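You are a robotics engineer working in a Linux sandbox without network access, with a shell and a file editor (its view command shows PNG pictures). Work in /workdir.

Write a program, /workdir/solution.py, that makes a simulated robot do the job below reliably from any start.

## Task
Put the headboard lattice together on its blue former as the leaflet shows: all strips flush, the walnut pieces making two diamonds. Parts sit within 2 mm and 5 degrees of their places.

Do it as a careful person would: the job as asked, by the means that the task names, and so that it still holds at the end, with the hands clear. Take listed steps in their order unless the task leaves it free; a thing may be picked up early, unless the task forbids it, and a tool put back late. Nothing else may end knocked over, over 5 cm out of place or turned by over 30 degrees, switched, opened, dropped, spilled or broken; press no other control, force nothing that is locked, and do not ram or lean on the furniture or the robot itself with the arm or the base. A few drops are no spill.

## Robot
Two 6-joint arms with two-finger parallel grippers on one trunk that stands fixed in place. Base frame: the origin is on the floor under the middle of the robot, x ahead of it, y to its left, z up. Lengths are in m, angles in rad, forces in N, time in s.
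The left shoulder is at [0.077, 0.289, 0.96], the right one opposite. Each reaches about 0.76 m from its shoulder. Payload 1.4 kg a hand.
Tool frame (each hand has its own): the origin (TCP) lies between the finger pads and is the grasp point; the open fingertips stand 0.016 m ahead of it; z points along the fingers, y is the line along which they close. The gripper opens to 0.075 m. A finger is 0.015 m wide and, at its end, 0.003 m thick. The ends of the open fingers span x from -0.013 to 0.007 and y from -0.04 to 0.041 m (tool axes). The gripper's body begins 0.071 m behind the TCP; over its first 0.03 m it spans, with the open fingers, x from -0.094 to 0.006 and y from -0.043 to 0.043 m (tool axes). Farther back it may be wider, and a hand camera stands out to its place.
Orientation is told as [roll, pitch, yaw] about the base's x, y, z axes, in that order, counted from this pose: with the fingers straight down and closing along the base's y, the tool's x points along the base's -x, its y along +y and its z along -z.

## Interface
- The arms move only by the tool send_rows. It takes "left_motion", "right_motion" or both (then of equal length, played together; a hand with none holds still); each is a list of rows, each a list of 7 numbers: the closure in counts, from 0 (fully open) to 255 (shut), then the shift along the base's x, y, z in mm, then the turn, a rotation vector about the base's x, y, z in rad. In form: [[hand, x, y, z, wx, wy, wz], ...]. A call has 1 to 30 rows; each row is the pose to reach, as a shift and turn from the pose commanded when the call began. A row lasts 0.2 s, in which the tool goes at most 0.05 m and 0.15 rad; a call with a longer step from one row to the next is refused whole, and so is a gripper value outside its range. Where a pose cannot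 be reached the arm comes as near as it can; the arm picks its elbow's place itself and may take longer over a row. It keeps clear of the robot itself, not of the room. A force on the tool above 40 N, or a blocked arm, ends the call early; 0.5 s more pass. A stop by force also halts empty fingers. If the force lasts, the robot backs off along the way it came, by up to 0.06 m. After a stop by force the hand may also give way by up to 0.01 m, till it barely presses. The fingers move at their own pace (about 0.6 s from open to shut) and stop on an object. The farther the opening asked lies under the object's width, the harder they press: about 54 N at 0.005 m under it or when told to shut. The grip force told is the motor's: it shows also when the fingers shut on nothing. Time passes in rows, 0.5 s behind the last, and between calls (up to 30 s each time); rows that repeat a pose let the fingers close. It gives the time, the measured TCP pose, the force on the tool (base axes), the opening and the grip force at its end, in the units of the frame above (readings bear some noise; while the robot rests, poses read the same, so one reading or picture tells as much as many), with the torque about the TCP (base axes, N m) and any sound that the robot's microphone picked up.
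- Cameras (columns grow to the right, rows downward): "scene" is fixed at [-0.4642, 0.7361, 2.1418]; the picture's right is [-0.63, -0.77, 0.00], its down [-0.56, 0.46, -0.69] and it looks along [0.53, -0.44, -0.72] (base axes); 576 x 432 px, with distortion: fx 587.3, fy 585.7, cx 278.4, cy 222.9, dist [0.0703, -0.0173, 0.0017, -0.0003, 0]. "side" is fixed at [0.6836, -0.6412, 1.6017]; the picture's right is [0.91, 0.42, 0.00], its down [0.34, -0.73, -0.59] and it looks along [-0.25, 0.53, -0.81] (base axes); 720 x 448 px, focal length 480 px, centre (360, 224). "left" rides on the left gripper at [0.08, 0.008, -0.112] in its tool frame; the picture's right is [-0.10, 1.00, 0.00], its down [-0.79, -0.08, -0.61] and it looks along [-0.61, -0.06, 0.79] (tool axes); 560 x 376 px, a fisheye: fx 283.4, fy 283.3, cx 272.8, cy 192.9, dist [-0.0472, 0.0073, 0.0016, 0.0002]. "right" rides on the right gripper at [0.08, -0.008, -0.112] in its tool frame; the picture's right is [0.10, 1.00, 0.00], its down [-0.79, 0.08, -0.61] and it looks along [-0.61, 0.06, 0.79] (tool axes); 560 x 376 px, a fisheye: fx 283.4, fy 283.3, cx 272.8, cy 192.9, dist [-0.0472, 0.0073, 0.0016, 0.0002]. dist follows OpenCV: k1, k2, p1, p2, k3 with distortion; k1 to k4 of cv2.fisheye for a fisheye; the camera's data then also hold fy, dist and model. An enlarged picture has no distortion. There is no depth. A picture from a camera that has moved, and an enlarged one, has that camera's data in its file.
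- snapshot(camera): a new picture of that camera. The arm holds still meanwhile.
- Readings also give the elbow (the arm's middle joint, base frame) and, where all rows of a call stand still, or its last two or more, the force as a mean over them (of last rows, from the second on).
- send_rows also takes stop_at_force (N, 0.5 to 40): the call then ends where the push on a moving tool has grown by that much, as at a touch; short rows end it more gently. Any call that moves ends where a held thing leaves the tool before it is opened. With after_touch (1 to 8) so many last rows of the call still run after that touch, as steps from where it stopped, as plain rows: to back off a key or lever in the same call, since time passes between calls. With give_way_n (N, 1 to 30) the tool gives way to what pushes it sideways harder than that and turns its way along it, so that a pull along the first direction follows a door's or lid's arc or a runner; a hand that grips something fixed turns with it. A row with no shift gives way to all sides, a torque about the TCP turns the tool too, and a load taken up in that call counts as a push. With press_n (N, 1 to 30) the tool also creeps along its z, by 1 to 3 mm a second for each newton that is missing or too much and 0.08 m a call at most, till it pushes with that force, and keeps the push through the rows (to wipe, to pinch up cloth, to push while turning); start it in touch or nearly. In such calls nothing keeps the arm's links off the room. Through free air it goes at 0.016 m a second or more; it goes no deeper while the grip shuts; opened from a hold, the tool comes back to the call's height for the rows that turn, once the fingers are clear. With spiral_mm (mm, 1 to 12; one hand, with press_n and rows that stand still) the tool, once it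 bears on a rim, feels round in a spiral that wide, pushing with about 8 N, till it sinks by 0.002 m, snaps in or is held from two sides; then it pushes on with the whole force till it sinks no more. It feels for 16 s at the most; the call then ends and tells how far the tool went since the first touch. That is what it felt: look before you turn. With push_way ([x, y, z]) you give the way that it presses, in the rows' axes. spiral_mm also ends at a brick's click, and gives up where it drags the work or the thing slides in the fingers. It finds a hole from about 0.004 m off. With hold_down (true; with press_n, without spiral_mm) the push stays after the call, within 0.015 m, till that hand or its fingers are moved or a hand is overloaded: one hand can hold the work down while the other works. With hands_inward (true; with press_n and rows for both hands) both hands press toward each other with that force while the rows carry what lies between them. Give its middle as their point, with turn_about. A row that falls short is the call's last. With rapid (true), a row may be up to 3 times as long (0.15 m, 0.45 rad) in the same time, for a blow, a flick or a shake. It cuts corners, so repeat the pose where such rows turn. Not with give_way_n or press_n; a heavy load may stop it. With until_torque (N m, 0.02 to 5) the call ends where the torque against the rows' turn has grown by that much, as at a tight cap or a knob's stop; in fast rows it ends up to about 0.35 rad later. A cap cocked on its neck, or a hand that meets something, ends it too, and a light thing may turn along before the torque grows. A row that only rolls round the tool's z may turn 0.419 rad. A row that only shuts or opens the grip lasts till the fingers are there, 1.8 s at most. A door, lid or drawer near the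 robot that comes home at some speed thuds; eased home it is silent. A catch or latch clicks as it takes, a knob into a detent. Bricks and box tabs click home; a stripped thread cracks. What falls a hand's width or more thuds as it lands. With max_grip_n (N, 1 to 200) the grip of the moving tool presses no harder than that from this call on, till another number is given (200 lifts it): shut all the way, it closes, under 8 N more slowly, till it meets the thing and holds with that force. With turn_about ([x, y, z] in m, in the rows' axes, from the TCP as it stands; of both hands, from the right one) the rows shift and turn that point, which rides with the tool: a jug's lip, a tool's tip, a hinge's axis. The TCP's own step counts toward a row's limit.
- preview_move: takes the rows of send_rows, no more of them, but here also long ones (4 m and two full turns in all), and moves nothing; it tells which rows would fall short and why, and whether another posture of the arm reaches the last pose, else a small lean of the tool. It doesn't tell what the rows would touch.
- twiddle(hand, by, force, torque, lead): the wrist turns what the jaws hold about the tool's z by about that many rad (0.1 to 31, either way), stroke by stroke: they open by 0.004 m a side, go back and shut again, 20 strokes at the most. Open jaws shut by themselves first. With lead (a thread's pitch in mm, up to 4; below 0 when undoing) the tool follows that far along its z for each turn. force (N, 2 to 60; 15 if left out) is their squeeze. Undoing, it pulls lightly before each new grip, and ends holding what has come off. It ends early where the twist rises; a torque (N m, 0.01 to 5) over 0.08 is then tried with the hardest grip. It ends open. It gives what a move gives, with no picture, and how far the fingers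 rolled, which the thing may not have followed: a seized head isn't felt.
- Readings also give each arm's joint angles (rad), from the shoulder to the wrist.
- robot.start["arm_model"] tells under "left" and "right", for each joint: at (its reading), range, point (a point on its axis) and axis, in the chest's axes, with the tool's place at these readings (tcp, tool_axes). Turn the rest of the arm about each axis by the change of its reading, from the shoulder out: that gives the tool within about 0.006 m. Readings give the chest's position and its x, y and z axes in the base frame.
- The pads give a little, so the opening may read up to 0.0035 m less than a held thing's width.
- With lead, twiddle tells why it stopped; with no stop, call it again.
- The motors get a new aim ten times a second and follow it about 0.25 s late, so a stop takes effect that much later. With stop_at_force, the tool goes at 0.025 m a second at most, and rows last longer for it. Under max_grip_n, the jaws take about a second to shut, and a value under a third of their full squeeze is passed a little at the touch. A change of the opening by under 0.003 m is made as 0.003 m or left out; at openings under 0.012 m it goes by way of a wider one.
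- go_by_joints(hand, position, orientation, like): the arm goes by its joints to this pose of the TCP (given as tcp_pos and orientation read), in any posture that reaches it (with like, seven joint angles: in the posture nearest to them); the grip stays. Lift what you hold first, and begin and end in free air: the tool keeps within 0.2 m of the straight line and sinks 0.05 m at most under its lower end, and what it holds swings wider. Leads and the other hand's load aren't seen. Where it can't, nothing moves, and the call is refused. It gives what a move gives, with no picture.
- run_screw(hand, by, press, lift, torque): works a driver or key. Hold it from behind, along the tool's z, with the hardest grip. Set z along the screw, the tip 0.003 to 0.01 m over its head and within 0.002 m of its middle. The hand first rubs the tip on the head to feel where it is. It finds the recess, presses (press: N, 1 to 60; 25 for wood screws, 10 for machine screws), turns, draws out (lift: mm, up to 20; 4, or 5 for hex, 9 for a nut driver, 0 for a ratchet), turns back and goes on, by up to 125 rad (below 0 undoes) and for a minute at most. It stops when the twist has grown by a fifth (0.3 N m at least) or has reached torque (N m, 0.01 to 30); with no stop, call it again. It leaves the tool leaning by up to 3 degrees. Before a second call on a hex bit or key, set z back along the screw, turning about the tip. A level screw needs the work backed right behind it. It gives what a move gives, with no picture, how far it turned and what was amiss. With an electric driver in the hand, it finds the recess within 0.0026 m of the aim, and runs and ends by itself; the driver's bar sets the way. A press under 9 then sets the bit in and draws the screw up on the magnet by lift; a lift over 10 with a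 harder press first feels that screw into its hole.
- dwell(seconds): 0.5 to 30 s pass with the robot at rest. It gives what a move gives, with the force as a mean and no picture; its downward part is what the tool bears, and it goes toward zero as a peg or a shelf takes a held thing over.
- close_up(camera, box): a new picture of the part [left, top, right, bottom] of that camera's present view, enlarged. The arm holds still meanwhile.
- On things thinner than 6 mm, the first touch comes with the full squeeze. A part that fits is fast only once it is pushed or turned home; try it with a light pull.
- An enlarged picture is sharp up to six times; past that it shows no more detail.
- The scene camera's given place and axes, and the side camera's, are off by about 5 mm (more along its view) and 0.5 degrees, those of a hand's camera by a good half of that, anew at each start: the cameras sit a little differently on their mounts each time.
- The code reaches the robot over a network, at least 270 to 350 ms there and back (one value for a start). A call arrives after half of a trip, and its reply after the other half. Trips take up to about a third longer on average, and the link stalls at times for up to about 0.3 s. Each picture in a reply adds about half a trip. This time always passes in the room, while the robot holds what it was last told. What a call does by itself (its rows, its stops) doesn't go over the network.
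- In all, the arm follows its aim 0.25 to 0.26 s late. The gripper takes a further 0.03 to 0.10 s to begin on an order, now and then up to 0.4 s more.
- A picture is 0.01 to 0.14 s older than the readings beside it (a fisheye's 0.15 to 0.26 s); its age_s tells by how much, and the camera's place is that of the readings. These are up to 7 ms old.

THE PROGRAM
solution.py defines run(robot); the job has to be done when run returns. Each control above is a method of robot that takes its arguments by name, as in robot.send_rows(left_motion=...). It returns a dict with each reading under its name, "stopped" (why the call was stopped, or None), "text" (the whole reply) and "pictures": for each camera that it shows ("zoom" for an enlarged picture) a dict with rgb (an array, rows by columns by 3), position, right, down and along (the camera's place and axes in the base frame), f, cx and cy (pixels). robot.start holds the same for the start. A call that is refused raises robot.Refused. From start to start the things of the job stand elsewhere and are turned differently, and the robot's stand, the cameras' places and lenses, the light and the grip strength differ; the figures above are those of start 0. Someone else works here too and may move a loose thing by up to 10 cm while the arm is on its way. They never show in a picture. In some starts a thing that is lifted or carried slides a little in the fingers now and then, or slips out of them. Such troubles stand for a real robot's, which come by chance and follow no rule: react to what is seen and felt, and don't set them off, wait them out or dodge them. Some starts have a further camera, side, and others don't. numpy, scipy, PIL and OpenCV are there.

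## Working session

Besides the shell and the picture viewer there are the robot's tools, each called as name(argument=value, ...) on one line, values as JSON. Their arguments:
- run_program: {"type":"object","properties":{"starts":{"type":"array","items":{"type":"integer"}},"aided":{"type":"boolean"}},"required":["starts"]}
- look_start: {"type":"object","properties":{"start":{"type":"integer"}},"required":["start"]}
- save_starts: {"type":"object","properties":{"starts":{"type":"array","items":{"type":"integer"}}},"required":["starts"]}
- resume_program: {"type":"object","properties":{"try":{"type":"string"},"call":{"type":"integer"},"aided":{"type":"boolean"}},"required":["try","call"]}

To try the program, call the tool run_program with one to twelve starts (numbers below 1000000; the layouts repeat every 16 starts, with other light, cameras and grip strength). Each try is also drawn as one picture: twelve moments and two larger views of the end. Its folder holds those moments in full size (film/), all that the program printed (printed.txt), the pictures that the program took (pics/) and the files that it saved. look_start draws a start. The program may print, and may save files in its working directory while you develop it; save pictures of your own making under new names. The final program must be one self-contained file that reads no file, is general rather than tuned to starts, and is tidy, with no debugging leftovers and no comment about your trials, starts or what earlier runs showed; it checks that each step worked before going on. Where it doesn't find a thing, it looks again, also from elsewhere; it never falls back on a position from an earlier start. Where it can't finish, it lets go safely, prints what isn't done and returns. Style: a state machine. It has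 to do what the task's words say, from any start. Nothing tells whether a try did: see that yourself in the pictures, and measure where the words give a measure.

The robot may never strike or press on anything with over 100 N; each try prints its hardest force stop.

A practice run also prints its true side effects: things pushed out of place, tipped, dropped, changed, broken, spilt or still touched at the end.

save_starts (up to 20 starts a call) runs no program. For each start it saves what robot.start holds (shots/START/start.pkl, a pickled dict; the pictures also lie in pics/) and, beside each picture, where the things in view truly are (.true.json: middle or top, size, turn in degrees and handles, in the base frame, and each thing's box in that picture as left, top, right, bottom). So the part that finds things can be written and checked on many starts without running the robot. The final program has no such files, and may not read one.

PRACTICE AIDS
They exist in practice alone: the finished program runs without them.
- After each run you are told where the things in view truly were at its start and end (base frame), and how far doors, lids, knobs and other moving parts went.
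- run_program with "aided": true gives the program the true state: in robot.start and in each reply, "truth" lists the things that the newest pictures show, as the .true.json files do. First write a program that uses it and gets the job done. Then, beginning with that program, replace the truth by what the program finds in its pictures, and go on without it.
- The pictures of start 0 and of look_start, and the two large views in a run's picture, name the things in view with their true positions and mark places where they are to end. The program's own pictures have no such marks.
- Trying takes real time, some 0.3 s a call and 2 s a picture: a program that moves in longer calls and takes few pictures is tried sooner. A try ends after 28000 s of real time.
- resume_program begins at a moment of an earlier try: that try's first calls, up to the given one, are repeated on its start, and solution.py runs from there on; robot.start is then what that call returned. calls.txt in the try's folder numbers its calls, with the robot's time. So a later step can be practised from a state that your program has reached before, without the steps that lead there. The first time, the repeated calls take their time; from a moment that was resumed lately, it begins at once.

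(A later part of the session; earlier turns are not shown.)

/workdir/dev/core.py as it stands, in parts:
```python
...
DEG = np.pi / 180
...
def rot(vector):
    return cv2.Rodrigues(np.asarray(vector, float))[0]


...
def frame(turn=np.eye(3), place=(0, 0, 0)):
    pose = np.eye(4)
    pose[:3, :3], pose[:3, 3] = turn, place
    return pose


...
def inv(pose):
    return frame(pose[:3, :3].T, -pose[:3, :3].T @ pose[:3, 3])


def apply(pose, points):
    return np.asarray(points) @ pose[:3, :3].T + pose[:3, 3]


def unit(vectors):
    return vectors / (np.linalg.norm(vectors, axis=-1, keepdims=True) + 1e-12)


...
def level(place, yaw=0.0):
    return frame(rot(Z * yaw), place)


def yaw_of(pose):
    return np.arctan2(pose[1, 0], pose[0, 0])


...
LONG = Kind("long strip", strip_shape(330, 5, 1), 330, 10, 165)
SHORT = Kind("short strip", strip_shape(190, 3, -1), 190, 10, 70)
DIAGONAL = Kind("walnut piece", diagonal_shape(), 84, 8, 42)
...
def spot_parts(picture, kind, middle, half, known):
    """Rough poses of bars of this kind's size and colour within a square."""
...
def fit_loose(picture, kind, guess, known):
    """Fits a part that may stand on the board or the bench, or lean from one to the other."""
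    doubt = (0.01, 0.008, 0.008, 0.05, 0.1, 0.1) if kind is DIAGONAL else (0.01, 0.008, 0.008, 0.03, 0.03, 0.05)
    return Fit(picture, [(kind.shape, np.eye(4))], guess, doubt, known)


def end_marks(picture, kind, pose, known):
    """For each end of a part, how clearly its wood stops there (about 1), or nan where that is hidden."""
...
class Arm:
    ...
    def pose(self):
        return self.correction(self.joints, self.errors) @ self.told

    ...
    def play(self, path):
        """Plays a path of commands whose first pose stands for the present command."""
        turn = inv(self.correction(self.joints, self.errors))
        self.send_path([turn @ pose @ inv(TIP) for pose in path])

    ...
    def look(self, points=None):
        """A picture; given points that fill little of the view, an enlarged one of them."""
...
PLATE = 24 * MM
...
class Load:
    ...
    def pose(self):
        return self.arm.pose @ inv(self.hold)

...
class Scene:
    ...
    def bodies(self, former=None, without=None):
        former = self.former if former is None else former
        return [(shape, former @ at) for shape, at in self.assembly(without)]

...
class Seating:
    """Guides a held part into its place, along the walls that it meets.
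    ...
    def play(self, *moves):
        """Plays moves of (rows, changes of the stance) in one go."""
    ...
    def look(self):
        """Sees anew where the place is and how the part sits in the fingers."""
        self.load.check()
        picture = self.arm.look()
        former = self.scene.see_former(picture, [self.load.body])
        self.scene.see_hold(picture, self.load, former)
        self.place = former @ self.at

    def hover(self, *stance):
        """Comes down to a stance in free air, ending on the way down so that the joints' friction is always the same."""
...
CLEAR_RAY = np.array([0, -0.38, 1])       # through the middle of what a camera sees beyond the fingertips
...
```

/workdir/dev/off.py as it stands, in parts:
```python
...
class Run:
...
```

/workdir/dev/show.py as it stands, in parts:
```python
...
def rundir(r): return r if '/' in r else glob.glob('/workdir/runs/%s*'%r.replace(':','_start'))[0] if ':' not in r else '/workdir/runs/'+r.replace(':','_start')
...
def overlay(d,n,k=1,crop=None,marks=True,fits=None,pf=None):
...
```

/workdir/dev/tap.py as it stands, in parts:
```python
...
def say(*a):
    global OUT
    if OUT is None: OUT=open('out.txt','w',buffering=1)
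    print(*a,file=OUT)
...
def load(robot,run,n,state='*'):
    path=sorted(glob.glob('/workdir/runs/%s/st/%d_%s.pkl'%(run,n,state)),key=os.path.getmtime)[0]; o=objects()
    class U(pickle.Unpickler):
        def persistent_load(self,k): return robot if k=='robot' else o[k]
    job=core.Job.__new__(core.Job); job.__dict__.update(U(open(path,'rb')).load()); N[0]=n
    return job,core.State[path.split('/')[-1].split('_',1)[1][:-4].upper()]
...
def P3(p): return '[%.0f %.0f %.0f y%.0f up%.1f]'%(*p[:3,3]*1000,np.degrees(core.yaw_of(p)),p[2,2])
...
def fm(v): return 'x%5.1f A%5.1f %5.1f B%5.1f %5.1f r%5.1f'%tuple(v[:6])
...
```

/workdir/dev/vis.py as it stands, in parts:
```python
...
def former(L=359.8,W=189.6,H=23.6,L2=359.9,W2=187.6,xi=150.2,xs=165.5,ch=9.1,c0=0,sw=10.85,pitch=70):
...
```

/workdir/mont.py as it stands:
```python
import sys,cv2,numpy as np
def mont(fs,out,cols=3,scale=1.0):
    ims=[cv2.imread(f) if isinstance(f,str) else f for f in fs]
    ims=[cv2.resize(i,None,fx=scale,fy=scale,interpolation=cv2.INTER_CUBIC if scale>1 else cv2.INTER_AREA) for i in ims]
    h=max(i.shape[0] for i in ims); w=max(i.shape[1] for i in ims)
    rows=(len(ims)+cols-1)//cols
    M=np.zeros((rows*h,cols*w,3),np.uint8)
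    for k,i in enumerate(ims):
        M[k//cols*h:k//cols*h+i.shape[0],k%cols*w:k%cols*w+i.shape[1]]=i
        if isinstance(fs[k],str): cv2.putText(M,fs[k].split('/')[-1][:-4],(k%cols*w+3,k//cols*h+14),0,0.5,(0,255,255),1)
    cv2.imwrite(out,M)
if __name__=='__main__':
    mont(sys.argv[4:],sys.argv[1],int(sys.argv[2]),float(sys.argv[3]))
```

run_program(starts=[10,6,2,9])

```text
start 10: the program ran to its end; ended at 1140 s after 464 calls; force stops 0; side effects: none; picture: runs/025_start10/film.png
truly, at the start (base frame, m): long lattice strip middle [0.25, -0.05, 0.749], turned -90.0 degrees; long lattice strip middle [0.291, -0.05, 0.749], turned -90.0 degrees; long lattice strip middle [0.332, -0.05, 0.749], turned -90.0 degrees; short lattice strip middle [0.4, 0.166, 0.749], turned -90.0 degrees; short lattice strip middle [0.4, 0.206, 0.749], turned -90.0 degrees; short lattice strip middle [0.4, 0.246, 0.749], turned -90.0 degrees; short lattice strip middle [0.332, 0.289, 0.749], turned 97.0 degrees; short lattice strip middle [0.4, 0.326, 0.749], turned -90.0 degrees; walnut diagonal middle [0.302, -0.392, 0.749], turned 97.0 degrees; walnut diagonal middle [0.48, -0.424, 0.74], turned -7.0 degrees; walnut diagonal middle [0.238, -0.348, 0.749], turned 173.0 degrees; walnut diagonal middle [0.345, -0.358, 0.749], turned 72.0 degrees; walnut diagonal middle [0.268, -0.279, 0.749], turned -86.0 degrees; walnut diagonal middle [0.51, -0.285, 0.749], turned -86.0 degrees; walnut diagonal middle [0.387, -0.339, 0.749], turned -102.0 degrees; walnut diagonal middle [0.444, -0.252, 0.749], turned -177.0 degrees
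truly, at the end (base frame, m): long lattice strip middle [0.391, -0.05, 0.774], turned -90.0 degrees; long lattice strip middle [0.461, -0.05, 0.774], turned -90.0 degrees; long lattice strip middle [0.531, -0.05, 0.774], turned -90.0 degrees; short lattice strip middle [0.461, 0.019, 0.774], turned -90.0 degrees; short lattice strip middle [0.461, -0.051, 0.774], turned -90.0 degrees; short lattice strip middle [0.461, -0.121, 0.774], turned -90.0 degrees; short lattice strip middle [0.461, -0.191, 0.774], turned 90.0 degrees; short lattice strip middle [0.461, 0.09, 0.774], turned -90.0 degrees; walnut diagonal middle [0.425, -0.016, 0.774], turned 135.0 degrees; walnut diagonal middle [0.425, 0.054, 0.774], turned 45.0 degrees; walnut diagonal middle [0.495, 0.055, 0.774], turned -46.0 degrees; walnut diagonal middle [0.496, -0.086, 0.774], turned -45.0 degrees; walnut diagonal middle [0.496, -0.156, 0.774], turned 45.0 degrees; walnut diagonal middle [0.426, -0.156, 0.774], turned -45.0 degrees; walnut diagonal middle [0.425, -0.086, 0.774], turned -135.0 degrees; walnut diagonal middle [0.496, -0.016, 0.774], turned -135.0 degrees

start 6: the program ran to its end; ended at 688 s after 290 calls; force stops 0; side effects: none; picture: runs/025_start6/film.png
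truly, at the start (base frame, m): long lattice strip middle [0.35, 0.05, 0.749], turned -90.0 degrees; long lattice strip middle [0.391, 0.05, 0.749], turned -90.0 degrees; long lattice strip middle [0.432, 0.05, 0.749], turned -90.0 degrees; short lattice strip middle [0.5, 0.266, 0.749], turned -90.0 degrees; short lattice strip middle [0.5, 0.306, 0.749], turned -90.0 degrees; short lattice strip middle [0.5, 0.346, 0.749], turned -90.0 degrees; short lattice strip middle [0.5, 0.386, 0.749], turned -90.0 degrees; short lattice strip middle [0.5, 0.426, 0.749], turned -90.0 degrees; walnut diagonal middle [0.377, -0.177, 0.749], turned 5.0 degrees; walnut diagonal middle [0.588, -0.17, 0.749], turned 4.0 degrees; walnut diagonal middle [0.353, -0.262, 0.749], turned -71.0 degrees; walnut diagonal middle [0.471, -0.29, 0.749], turned 67.0 degrees; walnut diagonal middle [0.566, -0.256, 0.749], turned -38.0 degrees; walnut diagonal middle [0.56, -0.206, 0.749], turned 0.0 degrees; walnut diagonal middle [0.561, -0.324, 0.74], turned 165.0 degrees; walnut diagonal middle [0.646, -0.254, 0.749], turned 103.0 degrees
truly, at the end (base frame, m): long lattice strip middle [0.54, 0.049, 0.774], turned -90.0 degrees; long lattice strip middle [0.4, 0.05, 0.774], turned -90.0 degrees; long lattice strip middle [0.471, 0.05, 0.774], turned -90.0 degrees; short lattice strip middle [0.471, 0.05, 0.774], turned -90.0 degrees; short lattice strip middle [0.471, 0.12, 0.774], turned -90.0 degrees; short lattice strip middle [0.47, -0.02, 0.774], turned -90.0 degrees; short lattice strip middle [0.471, 0.19, 0.774], turned -90.0 degrees; short lattice strip middle [0.47, -0.091, 0.774], turned -90.0 degrees; walnut diagonal middle [0.376, -0.177, 0.749], turned 5.0 degrees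; walnut diagonal middle [0.587, -0.17, 0.749], turned 4.0 degrees; walnut diagonal middle [0.353, -0.262, 0.749], turned -71.0 degrees; walnut diagonal middle [0.47, -0.29, 0.749], turned 67.0 degrees; walnut diagonal middle [0.566, -0.256, 0.749], turned -38.0 degrees; walnut diagonal middle [0.434, -0.055, 0.774], turned -46.0 degrees; walnut diagonal middle [0.561, -0.324, 0.74], turned 165.0 degrees; walnut diagonal middle [0.646, -0.254, 0.749], turned 103.0 degrees

start 2: the program ran to its end; ended at 461 s after 148 calls; force stops 0; side effects: none; picture: runs/025_start2/film.png
truly, at the start (base frame, m): long lattice strip middle [0.242, -0.059, 0.749], turned 84.0 degrees; long lattice strip middle [0.291, -0.1, 0.749], turned -90.0 degrees; long lattice strip middle [0.332, -0.1, 0.749], turned -90.0 degrees; short lattice strip middle [0.4, 0.116, 0.749], turned -90.0 degrees; short lattice strip middle [0.4, 0.156, 0.749], turned -90.0 degrees; short lattice strip middle [0.4, 0.196, 0.749], turned -90.0 degrees; short lattice strip middle [0.4, 0.236, 0.749], turned -90.0 degrees; short lattice strip middle [0.4, 0.276, 0.749], turned -90.0 degrees; walnut diagonal middle [0.328, -0.326, 0.749], turned -34.0 degrees; walnut diagonal middle [0.241, -0.398, 0.749], turned -141.0 degrees; walnut diagonal middle [0.34, -0.396, 0.749], turned 0.0 degrees; walnut diagonal middle [0.264, -0.481, 0.734], turned 176.0 degrees; walnut diagonal middle [0.547, -0.458, 0.749], turned 127.0 degrees; walnut diagonal middle [0.472, -0.452, 0.749], turned -44.0 degrees; walnut diagonal middle [0.528, -0.318, 0.749], turned 176.0 degrees; walnut diagonal middle [0.233, -0.31, 0.749], turned 161.0 degrees
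truly, at the end (base frame, m): long lattice strip middle [0.242, -0.059, 0.749], turned 84.0 degrees; long lattice strip middle [0.462, -0.1, 0.774], turned -90.0 degrees; long lattice strip middle [0.532, -0.1, 0.774], turned -90.0 degrees; short lattice strip middle [0.4, 0.116, 0.749], turned -90.0 degrees; short lattice strip middle [0.4, 0.156, 0.749], turned -90.0 degrees; short lattice strip middle [0.4, 0.196, 0.749], turned -90.0 degrees; short lattice strip middle [0.4, 0.236, 0.749], turned -90.0 degrees; short lattice strip middle [0.4, 0.276, 0.749], turned -90.0 degrees; walnut diagonal middle [0.328, -0.326, 0.749], turned -34.0 degrees; walnut diagonal middle [0.241, -0.398, 0.749], turned -141.0 degrees; walnut diagonal middle [0.34, -0.396, 0.749], turned 0.0 degrees; walnut diagonal middle [0.264, -0.481, 0.734], turned 176.0 degrees; walnut diagonal middle [0.547, -0.458, 0.749], turned 127.0 degrees; walnut diagonal middle [0.472, -0.452, 0.749], turned -44.0 degrees; walnut diagonal middle [0.528, -0.318, 0.749], turned 176.0 degrees; walnut diagonal middle [0.233, -0.31, 0.749], turned 161.0 degrees

start 9: the program ran to its end; ended at 513 s after 192 calls; force stops 0; side effects: la cross0 is still touched; picture: runs/025_start9/film.png
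truly, at the start (base frame, m): long lattice strip middle [0.35, -0.1, 0.749], turned -90.0 degrees; long lattice strip middle [0.391, -0.1, 0.749], turned -90.0 degrees; long lattice strip middle [0.432, -0.1, 0.749], turned -90.0 degrees; short lattice strip middle [0.462, 0.107, 0.749], turned 95.0 degrees; short lattice strip middle [0.446, 0.163, 0.749], turned -85.0 degrees; short lattice strip middle [0.5, 0.196, 0.749], turned -90.0 degrees; short lattice strip middle [0.5, 0.236, 0.749], turned -90.0 degrees; short lattice strip middle [0.53, 0.275, 0.749], turned 94.0 degrees; walnut diagonal middle [0.469, -0.387, 0.749], turned 35.0 degrees; walnut diagonal middle [0.536, -0.349, 0.749], turned -93.0 degrees; walnut diagonal middle [0.737, -0.402, 0.74], turned -40.0 degrees; walnut diagonal middle [0.338, -0.439, 0.749], turned -143.0 degrees; walnut diagonal middle [0.341, -0.373, 0.749], turned 153.0 degrees; walnut diagonal middle [0.654, -0.394, 0.749], turned -75.0 degrees; walnut diagonal middle [0.338, -0.313, 0.749], turned 29.0 degrees; walnut diagonal middle [0.441, -0.476, 0.734], turned 175.0 degrees
truly, at the end (base frame, m): long lattice strip middle [0.426, -0.106, 0.774], turned -90.0 degrees; long lattice strip middle [0.496, -0.107, 0.774], turned -90.0 degrees; long lattice strip middle [0.565, -0.108, 0.774], turned -90.0 degrees; short lattice strip middle [0.493, -0.109, 0.806], turned 90.0 degrees; short lattice strip middle [0.446, 0.163, 0.749], turned -85.0 degrees; short lattice strip middle [0.5, 0.196, 0.749], turned -90.0 degrees; short lattice strip middle [0.5, 0.236, 0.749], turned -90.0 degrees; short lattice strip middle [0.53, 0.275, 0.749], turned 94.0 degrees; walnut diagonal middle [0.469, -0.387, 0.749], turned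 35.0 degrees; walnut diagonal middle [0.536, -0.349, 0.749], turned -93.0 degrees; walnut diagonal middle [0.737, -0.402, 0.74], turned -40.0 degrees; walnut diagonal middle [0.338, -0.439, 0.749], turned -143.0 degrees; walnut diagonal middle [0.341, -0.373, 0.749], turned 153.0 degrees; walnut diagonal middle [0.654, -0.394, 0.749], turned -75.0 degrees; walnut diagonal middle [0.338, -0.313, 0.749], turned 29.0 degrees; walnut diagonal middle [0.441, -0.476, 0.734], turned 175.0 degrees
```

```bash
cd /workdir; for s in 6 2 9; do echo == $s; tail -22 runs/025_start$s/out.txt | cut -c1-170; done
```

```text
== 6
#258  play  x -2.6 A  0.2   6.8 B  0.5   3.0 r  0.1  f  2.7  3.8  0.9
#259  play  x -1.6 A -0.2   1.1 B  0.3   0.2 r -0.4  f  0.8  1.4  1.5
#260  play  x -1.6 A -0.4   0.9 B  0.1   0.7 r -0.3  f -1.7 -1.1  3.1
#263 CHECK left t620
#265  place short strip at x 0, y -140 [ 0.1 -0.4] q 0.85 0.84
#266 CHOOSE 0.2s walnut piece [572 -206 745 y-0 up1.0] along 0 dir [ 0.3  0.  -0.9]
#266 PICK right t630
#268  part  q 0.67 -4.6 -1.4 0.0 | 0.3 0.4 0.4 
#270  part  q 0.62 0.6 -0.4 -0.0 | 0.1 -0.0 -0.0 
#272  took  w 7.0 0.5 0.0 0.6 | 0.0 0.1 0.0
#274 SEAT right t643 walnut piece at x -35, y -105
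#276  look  x -8.0 A -2.9  46.0 B -4.9  52.5 r -0.6  q 0.84 0.86 dF [-1.6  0.4  0.9] dH -0.1 0.1 0.1 | -0.0 0.1 -0.1
#280  play  x -0.3 A -0.6   5.3 B -0.7   7.3 r -0.4  f -0.3  2.8  0.6
#281  play  x -0.7 A -0.9  -1.3 B -1.1  -0.9 r -0.2  f -0.3 -0.3 -0.5
#284 CHECK right t674
#286  place walnut piece at x -35, y -105 None q 0.36 0.39
#286 INSPECT right t675
#288  place walnut piece at x -35, y -105 [-3.  -0.1] q 0.78 0.78
#288 CHOOSE 0.3s walnut piece [561 -317 744 y-15 up1.0] along 0 dir [ 0.3  0.  -1. ]
#288 PICK right t682
#290  part  q 0.09 0.6 -1.8 0.6 | 0.3 -0.2 -0.4 REJECTED
#290 TROUBLE in pick : the walnut piece is not where it was
== 2
#124 SURVEY right t361
#126  found long strip 2.1s
#126  found long strip 1.1s
#128  found long strip 2.1s
#128  found long strip 2.6s
#130  found long strip 2.3s
#130  found long strip 3.9s [247 -57 763 y85 up-1.0]0.82
#133  found long strip 2.2s
#133  found long strip 1.5s
#135  found long strip 2.5s
#135  found long strip 0.5s
#137  found long strip 2.2s
#137  found long strip 3.4s
#140  found long strip 1.6s
#140  found long strip 3.5s
#142  found long strip 1.8s [252 -52 751 y85 up-1.0]0.74
#142  found long strip 3.9s
#143 CHOOSE 0.5s long strip [252 -52 751 y85 up-1.0] along -35 dir [-0.1  0.   1. ]
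#143 PICK left t450
#146  part  q 0.69 4.2 -2.2 -3.0 | -0.0 0.6 0.5 
#148  part  q 0.67 0.0 0.7 -2.6 | 0.0 -0.3 -0.1 REJECTED
#148 TROUBLE in pick : the long strip is not where it was
== 9
#151  part  q 0.90 0.5 0.1 1.3 | 0.8 0.0 0.0 
#156  took  w 58.2 -1.8 0.0 -1.0 | -0.0 -0.6 -0.0
#158 SEAT right t419 long strip at x -70, y 0
#160  look  x  0.2 A -6.1  34.7 B -6.9  44.6 r -5.9  q 0.86 0.82 dF [ 1.3 -1.6 -0.2] dH 0.1 -0.1 -0.1 | -0.1 -0.2 -0.1
#164  play  x -7.0 A  0.3  -0.0 B -3.9  21.4 r -4.6  f -0.3  0.7  0.4
#166  play  x  3.4 A  2.0   1.0 B  1.2  -0.2 r -1.4  f -2.9  2.8  0.2
#167  play  x  0.7 A -0.2   0.4 B  0.2  -0.6 r -0.5  f  0.6 -1.8  1.9
#169 CHECK right t453
#171  place long strip at x -70, y 0 [0.1 0.2] q 0.90 0.90
#171 CHOOSE 0.3s short strip [460 118 746 y7 up1.0] along -35 dir [ 0.5  0.  -0.9]
#171 PICK right t454
#173  part  q 0.64 0.7 0.2 1.8 | 2.0 0.5 -0.6 
#175  part  q 0.67 1.5 -1.9 0.3 | 0.5 0.2 -0.2 
#180  took  w 9.0 0.5 0.0 1.0 | 0.0 0.2 0.0
#182 SEAT right t471 short strip at x 0, y 0
#184  look  x -7.5 A -7.7  49.0 B -6.2  52.9 r -5.4  q 0.82 0.94 dF [-0.2 -0.6  0.5] dH 0.7 0.1 0.2 | -0.2 0.9 -0.2
#188  play  x -1.5 A  3.0  10.4 B  1.7   8.0 r  0.0  f  3.3  1.5  3.1
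#189  play  x -1.3 A  2.7   9.0 B  1.7   9.7 r -0.3  f  1.1  0.5  5.9
#190  play  x -1.3 A  2.9   9.1 B  2.7  10.1 r -0.2  f  1.5  0.0  5.0
#191  play  x -0.4 A  1.3   9.0 B  0.4   9.8 r -0.3  f  1.0  0.7  4.6
#192  play  x  0.7 A  3.2  32.9 B  1.8  31.9 r -0.0  f  0.7  0.2 -0.7
#192 TROUBLE in seat : the short strip does not go in
```

View /workdir/runs/025_start10/film.png

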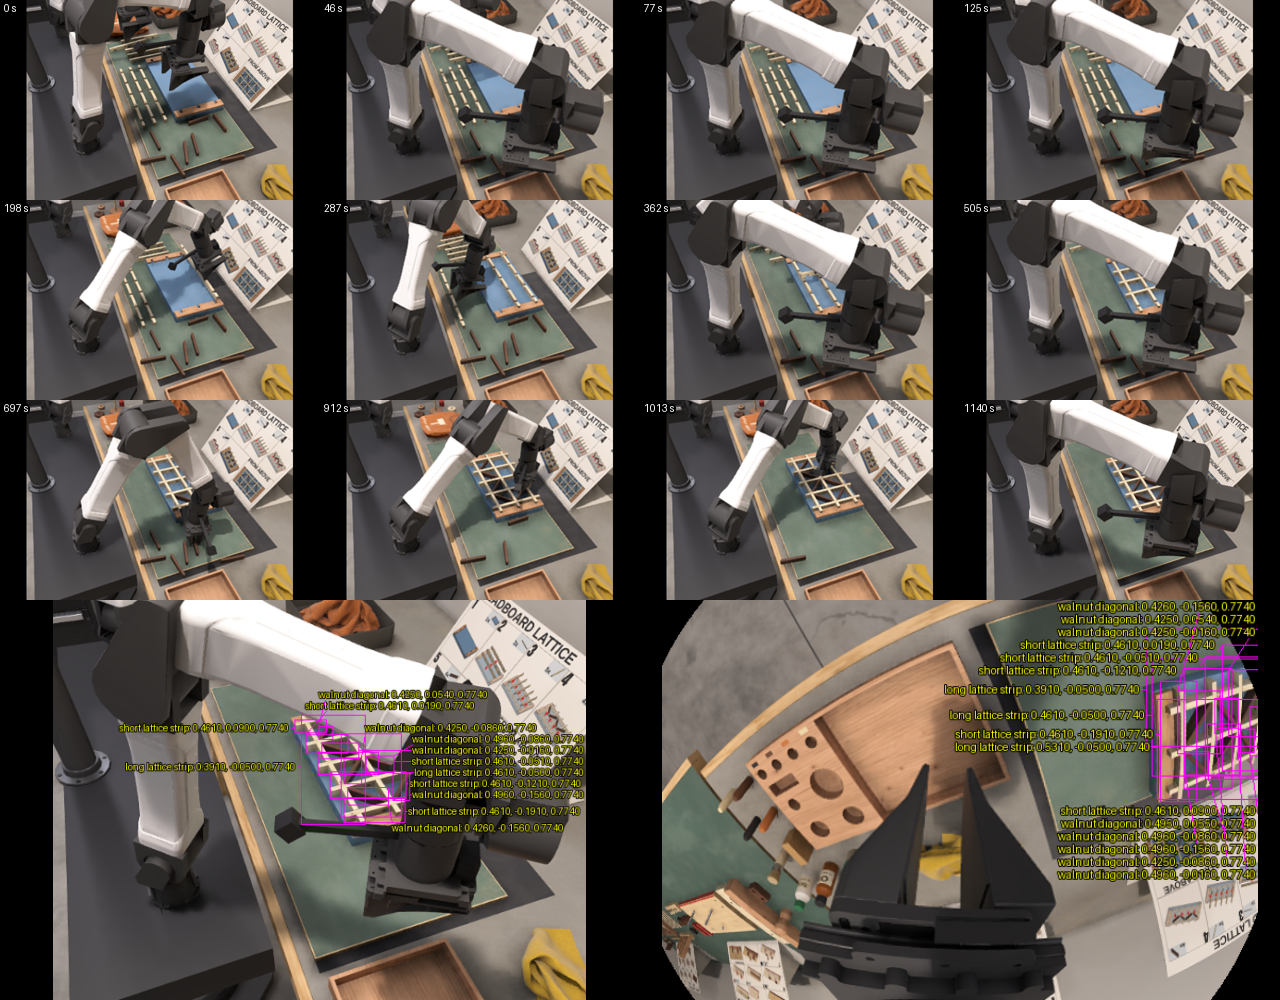

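```bash
cd /workdir && python - <<'EOF'
import sys; sys.path.insert(0,'dev')
from show import *
ims=[overlay(rundir('025:6'),n,1) for n in (286,290)]+[overlay(rundir('025:2'),n,1,marks=1.6) for n in (142,146,148)]+[overlay(rundir('025:9'),184,1)]
mont(ims,'/workdir/v/a.png',3,1.0)
EOF
head -60 runs/025_start2/out.txt | cut -c1-200
```

```text
#0 CALIBRATE right t0
  former [472 -85 763 y1 up1.0]
#30 SURVEY left t70
#33  found short strip 1.6s
#33  found long strip 2.0s
#33  found walnut piece 0.5s [353 -383 748 y1 up1.0]0.51 [561 -440 748 y-52 up1.0]0.55 [279 -466 737 y-1 up-0.0]0.80 [540 -301 748 y-3 up1.0]0.55 [487 -436 747 y-43 up1.0]0.63
#35  found short strip 1.5s
#35  found long strip 2.3s
#35  found walnut piece 0.5s [352 -387 746 y3 up1.0]0.55 [542 -304 746 y-3 up1.0]0.70 [488 -440 746 y-43 up1.0]0.74 [563 -443 748 y-52 up1.0]0.66 [285 -461 744 y-2 up-0.0]0.70 [256 -389 748 y41 up1.0]
#37  found short strip 1.5s [403 212 749 y2 up1.0]0.88 [404 172 749 y1 up1.0]0.90 [405 131 749 y1 up1.0]0.88
#37  found long strip 2.3s [300 -87 748 y-89 up1.0]0.89 [341 -87 748 y-89 up1.0]0.88
#37  found walnut piece 0.6s [356 -381 748 y0 up1.0]0.59 [544 -302 746 y-2 up1.0]0.66 [247 -299 748 y-19 up1.0]0.68 [342 -313 747 y-32 up1.0]0.71
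#40  found short strip 1.4s [401 289 748 y1 up1.0]0.98 [402 249 747 y1 up1.0]0.93 [403 209 747 y1 up1.0]0.89 [403 169 748 y1 up1.0]0.93 [404 129 747 y1 up1.0]0.96
#40  found long strip 2.2s
#43  found long strip 2.1s
#46  found long strip 2.2s
#49  found long strip 2.2s
#51  found long strip 2.0s
#53  found long strip 2.1s
#55  found long strip 2.0s [342 -88 749 y-89 up1.0]0.91
#59  found long strip 2.1s [339 -88 750 y-89 up1.0]0.96
#63  found long strip 2.1s
#65  found long strip 2.2s
#68  found long strip 2.0s
#70  found long strip 2.2s
#73  found long strip 2.4s
#76  found long strip 2.1s
#79  found long strip 2.3s
#79 CHOOSE 0.2s long strip [339 -88 750 y-89 up1.0] along 35 dir [ 0.   0.3 -0.9]
#79 PICK right t258
#81   part  q 0.94 -0.9 2.4 -0.8 | 1.7 0.6 0.3 
#83   part  q 0.93 0.3 0.4 0.2 | 0.7 -0.1 -0.0 
#88   took  w 58.1 -1.1 0.0 -1.0 | -0.0 0.0 -0.0
#90 SEAT right t276 long strip at x 70, y 0
#92   look  x -6.1 A -5.6  31.3 B -5.0  43.7 r -7.0  q 0.88 0.68 dF [ 1.2 -0.5  0.4] dH -0.1 0.1 0.1 | 0.1 0.3 0.1
#94   play  x -4.6 A -1.1  -0.7 B -4.2  16.3 r -3.9  f  0.9  3.6  0.1
#96   play  x  2.4 A -1.1   0.8 B -0.8  -1.3 r -1.5  f  0.3  4.0  1.6
#97   play  x  0.0 A -1.4   0.3 B -0.9  -0.8 r -0.0  f  0.6  1.5  1.0
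#99 CHECK right t308
#101  place long strip at x 70, y 0 [ 0.  -0.1] q 0.81 0.81
#101 CHOOSE 0.1s long strip [300 -87 748 y-89 up1.0] along 35 dir [ 0.   0.1 -1. ]
#101 PICK right t309
#103  part  q 0.92 0.4 -0.6 0.2 | 0.4 -0.0 -0.1 
#105  part  q 0.91 -0.2 -0.2 -0.0 | -0.0 0.0 0.1 
#110  took  w 58.1 -0.7 0.0 -1.9 | 0.0 0.1 -0.0
#112 SEAT right t326 long strip at x 0, y 0
#114  look  x -6.6 A -7.0  31.4 B -8.2  42.9 r -6.7  q 0.81 0.84 dF [-1.1  0.4  0.2] dH 0.0 0.0 -0.0 | -0.0 0.2 -0.0
#117  play  x -4.9 A -1.0  -0.3 B -6.2  16.6 r -4.1  f  0.8  2.3 -0.0
#119  play  x  2.2 A -1.0   0.9 B -1.1  -0.8 r -1.2  f -1.0  1.0  1.2
#120  play  x -0.3 A -0.7   0.1 B -0.6   0.2 r -0.2  f -1.8 -3.5  2.3
#122 CHECK right t359
#124  place long strip at x 0, y 0 [-0.   0.1] q 0.87 0.87
#124 SURVEY right t361
#126  found long strip 2.1s
#126  found long strip 1.1s
#128  found long strip 2.1s
#128  found long strip 2.6s
#130  found long strip 2.3s
#130  found long strip 3.9s [247 -57 763 y85 up-1.0]0.82
#133  found long strip 2.2s
```

View /workdir/v/a.png

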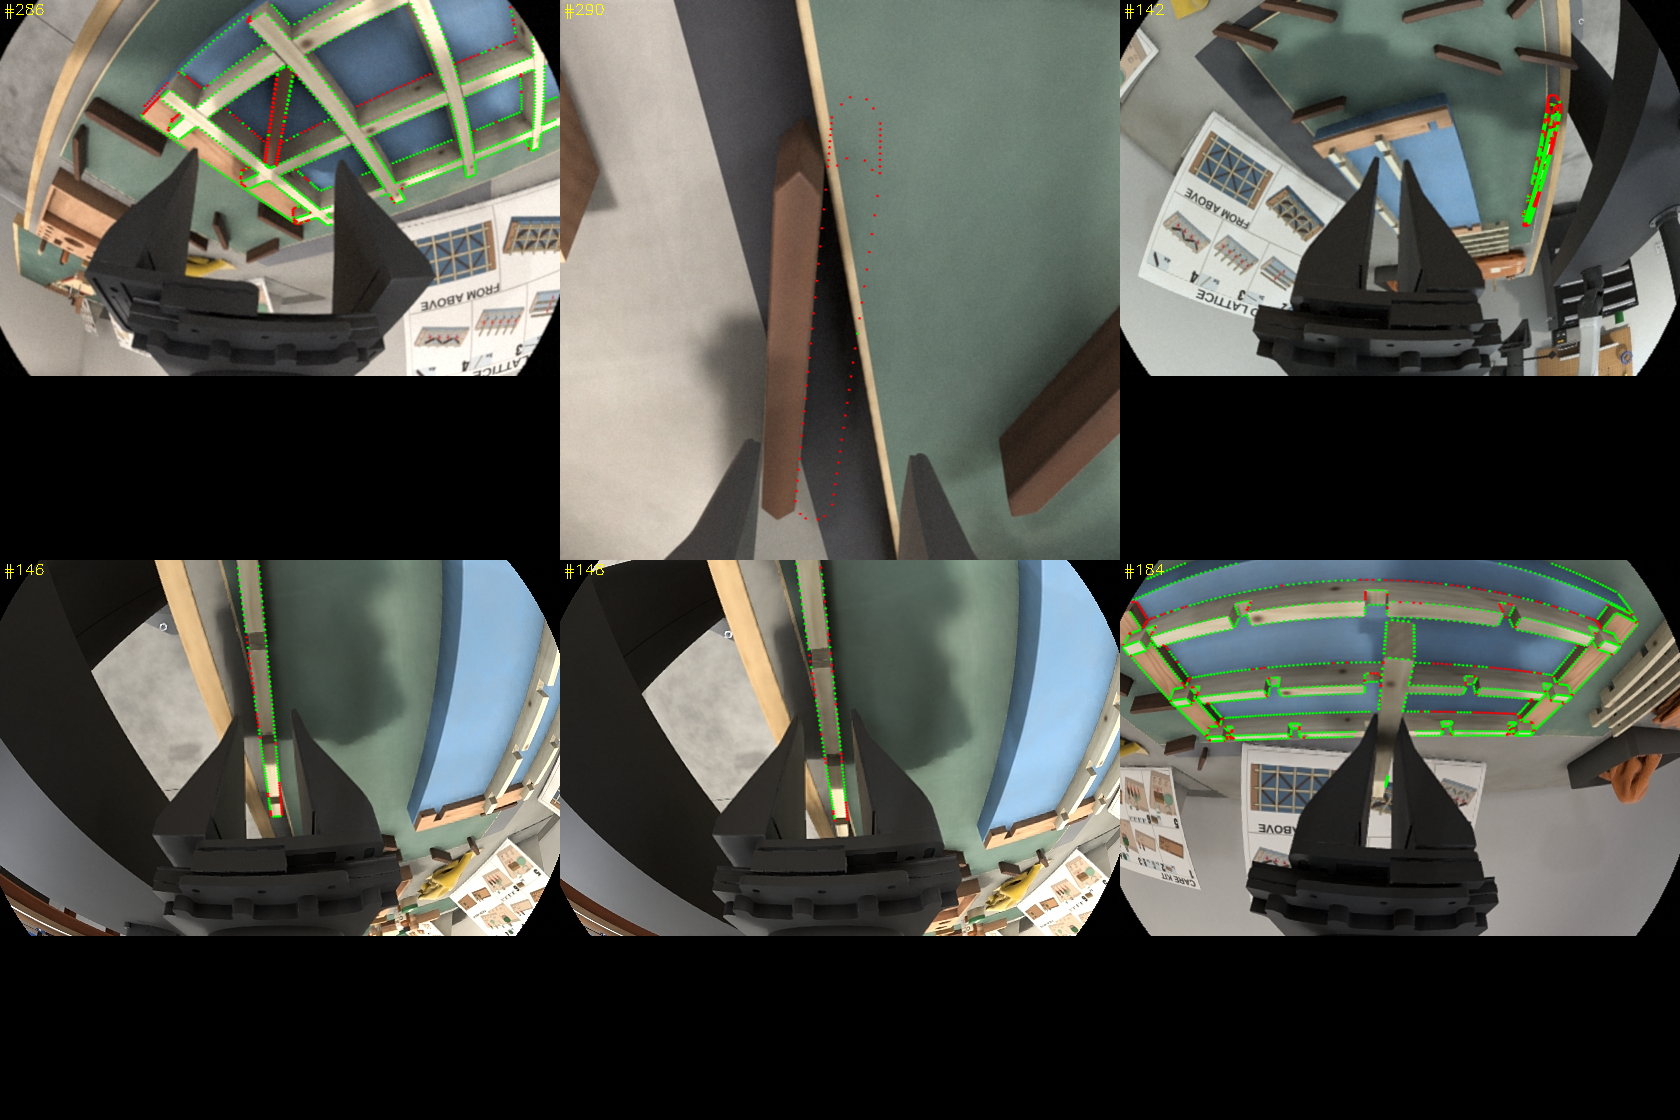

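```bash
cd /workdir && python dev/show.py 025:2 3 1 0 - 33 35 37 40 43 46 49 51 55 && cat > solution.py <<'EOF'
import sys; sys.path.insert(0,'/workdir/dev')
from tap import *
from core import *
def zoom(s):
    s.arm.look(apply(s.place,np.array([(x,y,z) for x in (-.09,-.05) for y in (-.02,.02) for z in (-.01,.02)])*(np.sign(inv(s.place)@s.arm.pose@s.arm.told_mount)[0,3]*-1,1,1)))
def trial(s,k):
    s.hover(-5, -4, 26, -4, 26, -5)
    say('start',fm(s.stance))
    ease = 6, dict(ya=0, yb=0, za=11, zb=10, roll=0, fya=0, fyb=0)
    s.play((6, dict(x=-5, ya=-4, yb=-4, za=19, zb=19, roll=-5, fza=-0.7, fzb=-0.7)),
                    (16, dict(ya=2, yb=2, za=15, zb=15, fya=1, fyb=1)), (4, dict(roll=-1, za=12, zb=12)), ease)
    zoom(s)
    s.play((16, dict(x=1, za=7, zb=5, fx=2.5))); zoom(s)
    s.play((8, dict(fx=5))); zoom(s)
    s.play((16, dict(x=-1,fx=-2.5))); zoom(s)
    s.play((8, dict(fx=-5))); zoom(s)
@guard
def run(robot):
    job,state=load(robot,'025_start9',182,'seat')
    load_, at = job.load, job.scene.former @ job.where
    inward = inv(at)[:3, :3] @ (load_.arm.base - at[:3, 3])
    signs = np.where((inward[0], inward[1]) > np.zeros(2), 1, -1); say(signs,inward,job.load.hold)
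    trial(Seating(job.scene,job.load,job.where,signs),0)
EOF
```

```text
(no output)
```

View /workdir/v/a.png

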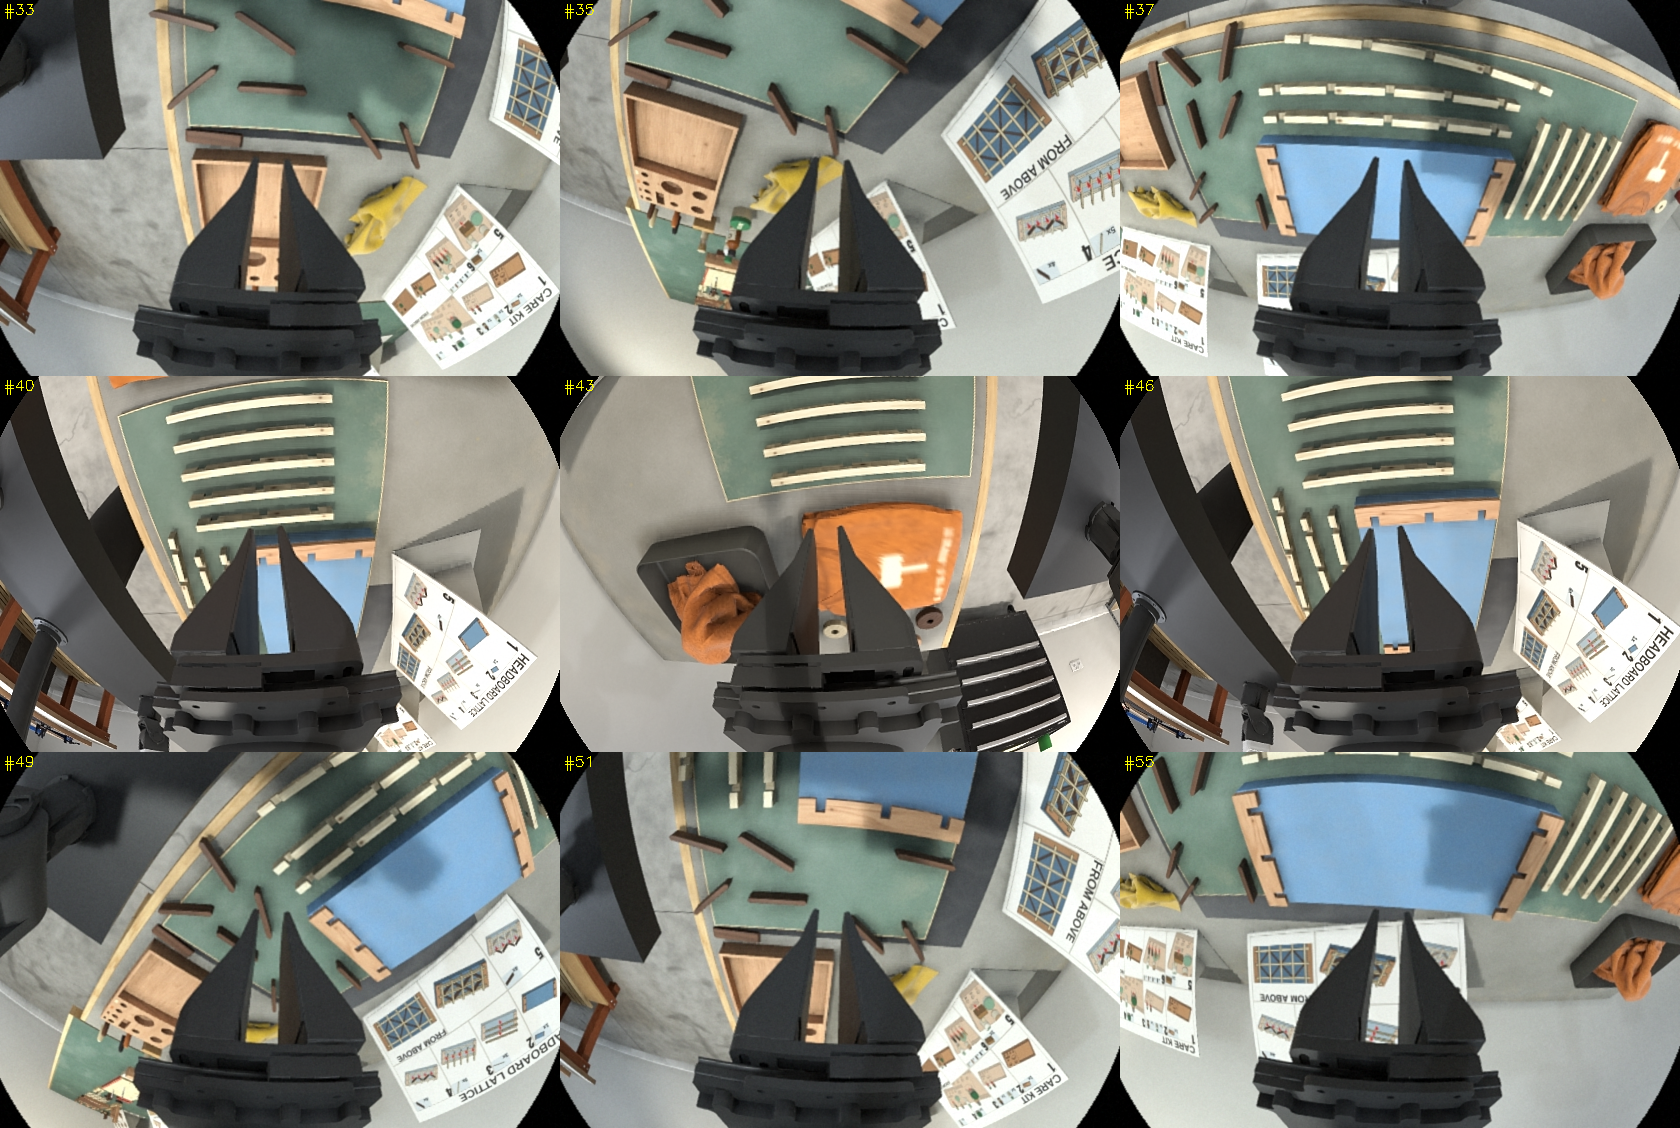

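resume_program(try="025_start9", call=182)

```text
start 9: the program ran to its end; ended at 508 s after 16 calls; force stops 0; side effects: la cross0 is still touched; picture: runs/026_start9/film.png
truly, at the start (base frame, m): long lattice strip middle [0.35, -0.1, 0.749], turned -90.0 degrees; long lattice strip middle [0.391, -0.1, 0.749], turned -90.0 degrees; long lattice strip middle [0.432, -0.1, 0.749], turned -90.0 degrees; short lattice strip middle [0.462, 0.107, 0.749], turned 95.0 degrees; short lattice strip middle [0.446, 0.163, 0.749], turned -85.0 degrees; short lattice strip middle [0.5, 0.196, 0.749], turned -90.0 degrees; short lattice strip middle [0.5, 0.236, 0.749], turned -90.0 degrees; short lattice strip middle [0.53, 0.275, 0.749], turned 94.0 degrees; walnut diagonal middle [0.469, -0.387, 0.749], turned 35.0 degrees; walnut diagonal middle [0.536, -0.349, 0.749], turned -93.0 degrees; walnut diagonal middle [0.737, -0.402, 0.74], turned -40.0 degrees; walnut diagonal middle [0.338, -0.439, 0.749], turned -143.0 degrees; walnut diagonal middle [0.341, -0.373, 0.749], turned 153.0 degrees; walnut diagonal middle [0.654, -0.394, 0.749], turned -75.0 degrees; walnut diagonal middle [0.338, -0.313, 0.749], turned 29.0 degrees; walnut diagonal middle [0.441, -0.476, 0.734], turned 175.0 degrees
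truly, at the end (base frame, m): long lattice strip middle [0.426, -0.106, 0.774], turned -90.0 degrees; long lattice strip middle [0.496, -0.107, 0.774], turned -90.0 degrees; long lattice strip middle [0.566, -0.107, 0.774], turned -90.0 degrees; short lattice strip middle [0.496, -0.113, 0.784], turned 90.0 degrees; short lattice strip middle [0.446, 0.163, 0.749], turned -85.0 degrees; short lattice strip middle [0.5, 0.196, 0.749], turned -90.0 degrees; short lattice strip middle [0.5, 0.236, 0.749], turned -90.0 degrees; short lattice strip middle [0.53, 0.275, 0.749], turned 94.0 degrees; walnut diagonal middle [0.469, -0.387, 0.749], turned 35.0 degrees; walnut diagonal middle [0.536, -0.349, 0.749], turned -93.0 degrees; walnut diagonal middle [0.737, -0.402, 0.74], turned -40.0 degrees; walnut diagonal middle [0.338, -0.439, 0.749], turned -143.0 degrees; walnut diagonal middle [0.341, -0.373, 0.749], turned 153.0 degrees; walnut diagonal middle [0.654, -0.394, 0.749], turned -75.0 degrees; walnut diagonal middle [0.338, -0.313, 0.749], turned 29.0 degrees; walnut diagonal middle [0.441, -0.476, 0.734], turned 175.0 degrees
```

```bash
cd /workdir && cat runs/026_start9/out.txt; cat > t18.py <<'EOF'
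import sys; sys.path.insert(0,'/workdir/dev')
from off import *
import core
R=Run(sys.argv[1]); job,arm,pic=R.at(int(sys.argv[2])); kind={'l':LONG,'s':SHORT,'w':DIAGONAL}[sys.argv[3]]
sc=job.scene
ray=pic.pose[:3,:3]@unit(CLEAR_RAY); pt=pic.pose[:3,3]+ray*(sc.former[2,3]-PLATE-pic.pose[2,3])/ray[2]
known=sc.bodies(); eye=pic.pose[:3,3]; share=0.5 if kind is DIAGONAL else 1
for spot in spot_parts(pic,kind,pt+Z*share*.02,.3,known):
    out=[]
    for roll in (0,90,-90,180):
        floor,height=pt[2],.02 if roll%180==0 else kind.width
        place = eye + (spot[:3, 3] - eye) * (floor + share * height - eye[2]) / (spot[2, 3] - eye[2])
        guess = level((*place[:2], floor + height / 2), yaw_of(spot)) @ frame(rot(X * roll * DEG))
        f=fit_loose(pic,kind,guess,known); out.append('%.2f%s'%(f.quality,end_marks(pic,kind,f.pose,known)))
    print(P3(spot),*out)
EOF
python t18.py 025:2 37 l
```

```text
[-1 -1] [-0.4 -0.2  0.1] [[-0.9 -0.   0.5 -0. ]
 [-0.   1.   0.  -0. ]
 [-0.5  0.  -0.9  0. ]
 [ 0.   0.   0.   1. ]]
#184  look  x -7.2 A -7.1  48.7 B -6.0  52.2 r -5.2  q 0.85 0.97 dF [-0.3 -0.7  0.8] dH 0.5 0.0 -0.0 | -0.3 0.6 -0.1
start x -6.4 A -4.6  31.7 B -4.1  32.4 r -5.1
#189  play  x -1.0 A  9.9   9.5 B 11.2   7.6 r  1.4  f  3.9  2.1  3.1
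#191  play  x  0.9 A  6.5   9.0 B  5.8   8.0 r  0.8  f -1.5  1.3  4.4
#193  play  x  2.9 A  7.0   8.7 B  6.1   6.5 r  1.0  f -4.3  0.5  4.1
#195  play  x -2.5 A  6.9   9.1 B  7.0   9.0 r  0.9  f  4.4  1.8  5.2
#197  play  x -4.0 A  7.2   9.3 B  7.6   9.8 r  1.1  f  6.7  1.4  4.0
[298 -86 759 y-90 up1.0] 0.89[1.  0.9] 0.33[0.7 0.6] 0.39[0.7 0.7] 0.81[1.  0.9]
[340 -86 759 y-89 up1.0] 0.88[1.  0.9] 0.33[0.8 0.8] 0.42[0.8 0.8] 0.77[1.  0.9]
[250 -46 759 y84 up1.0] 0.90[0.9 0.4] 0.26[0.6 0.2] 0.41[0.6 0. ] 0.84[0.9 0.3]
[340 206 759 y2 up1.0] 0.41[0.7 0.1] 0.33[0.7 0.5] 0.31[0.8 0.4] 0.52[0.7 0.1]
[448 171 759 y2 up1.0] 0.39[-0. -0.] 0.28[-0.   0.1] 0.30[-0. -0.] 0.46[-0. -0.]
[445 131 759 y2 up1.0] 0.37[ 0.  -0.2] 0.20[-0.  -0.1] 0.19[-0. -0.] 0.46[ 0.  -0.2]
[475 209 759 y0 up1.0] 0.39[0. 1.] 0.37[-0.  1.] 0.30[-0.   0.9] 0.51[-0.  1.]
[240 -204 759 y-90 up1.0] 0.26[0.4 0.1] 0.16[0.1 0. ] 0.16[0.3 0.1] 0.26[0.3 0.1]
[303 -221 759 y-86 up1.0] 0.51[-0. -0.] 0.15[0.2 0. ] 0.21[ 0.2 -0. ] 0.46[ 0. -0.]
[313 161 759 y7 up1.0] 0.34[ 0. -0.] 0.26[0. 0.] 0.18[ 0.1 -0. ] 0.40[ 0. -0.]
[333 56 759 y-84 up1.0] 0.52[0.  0.3] 0.20[0.1 0.7] 0.22[0.  0.7] 0.45[0.  0.2]
[310 121 759 y7 up1.0] 0.33[-0.  0.] 0.15[-0. -0.] 0.17[-0.  0.] 0.41[-0.1  0. ]
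```

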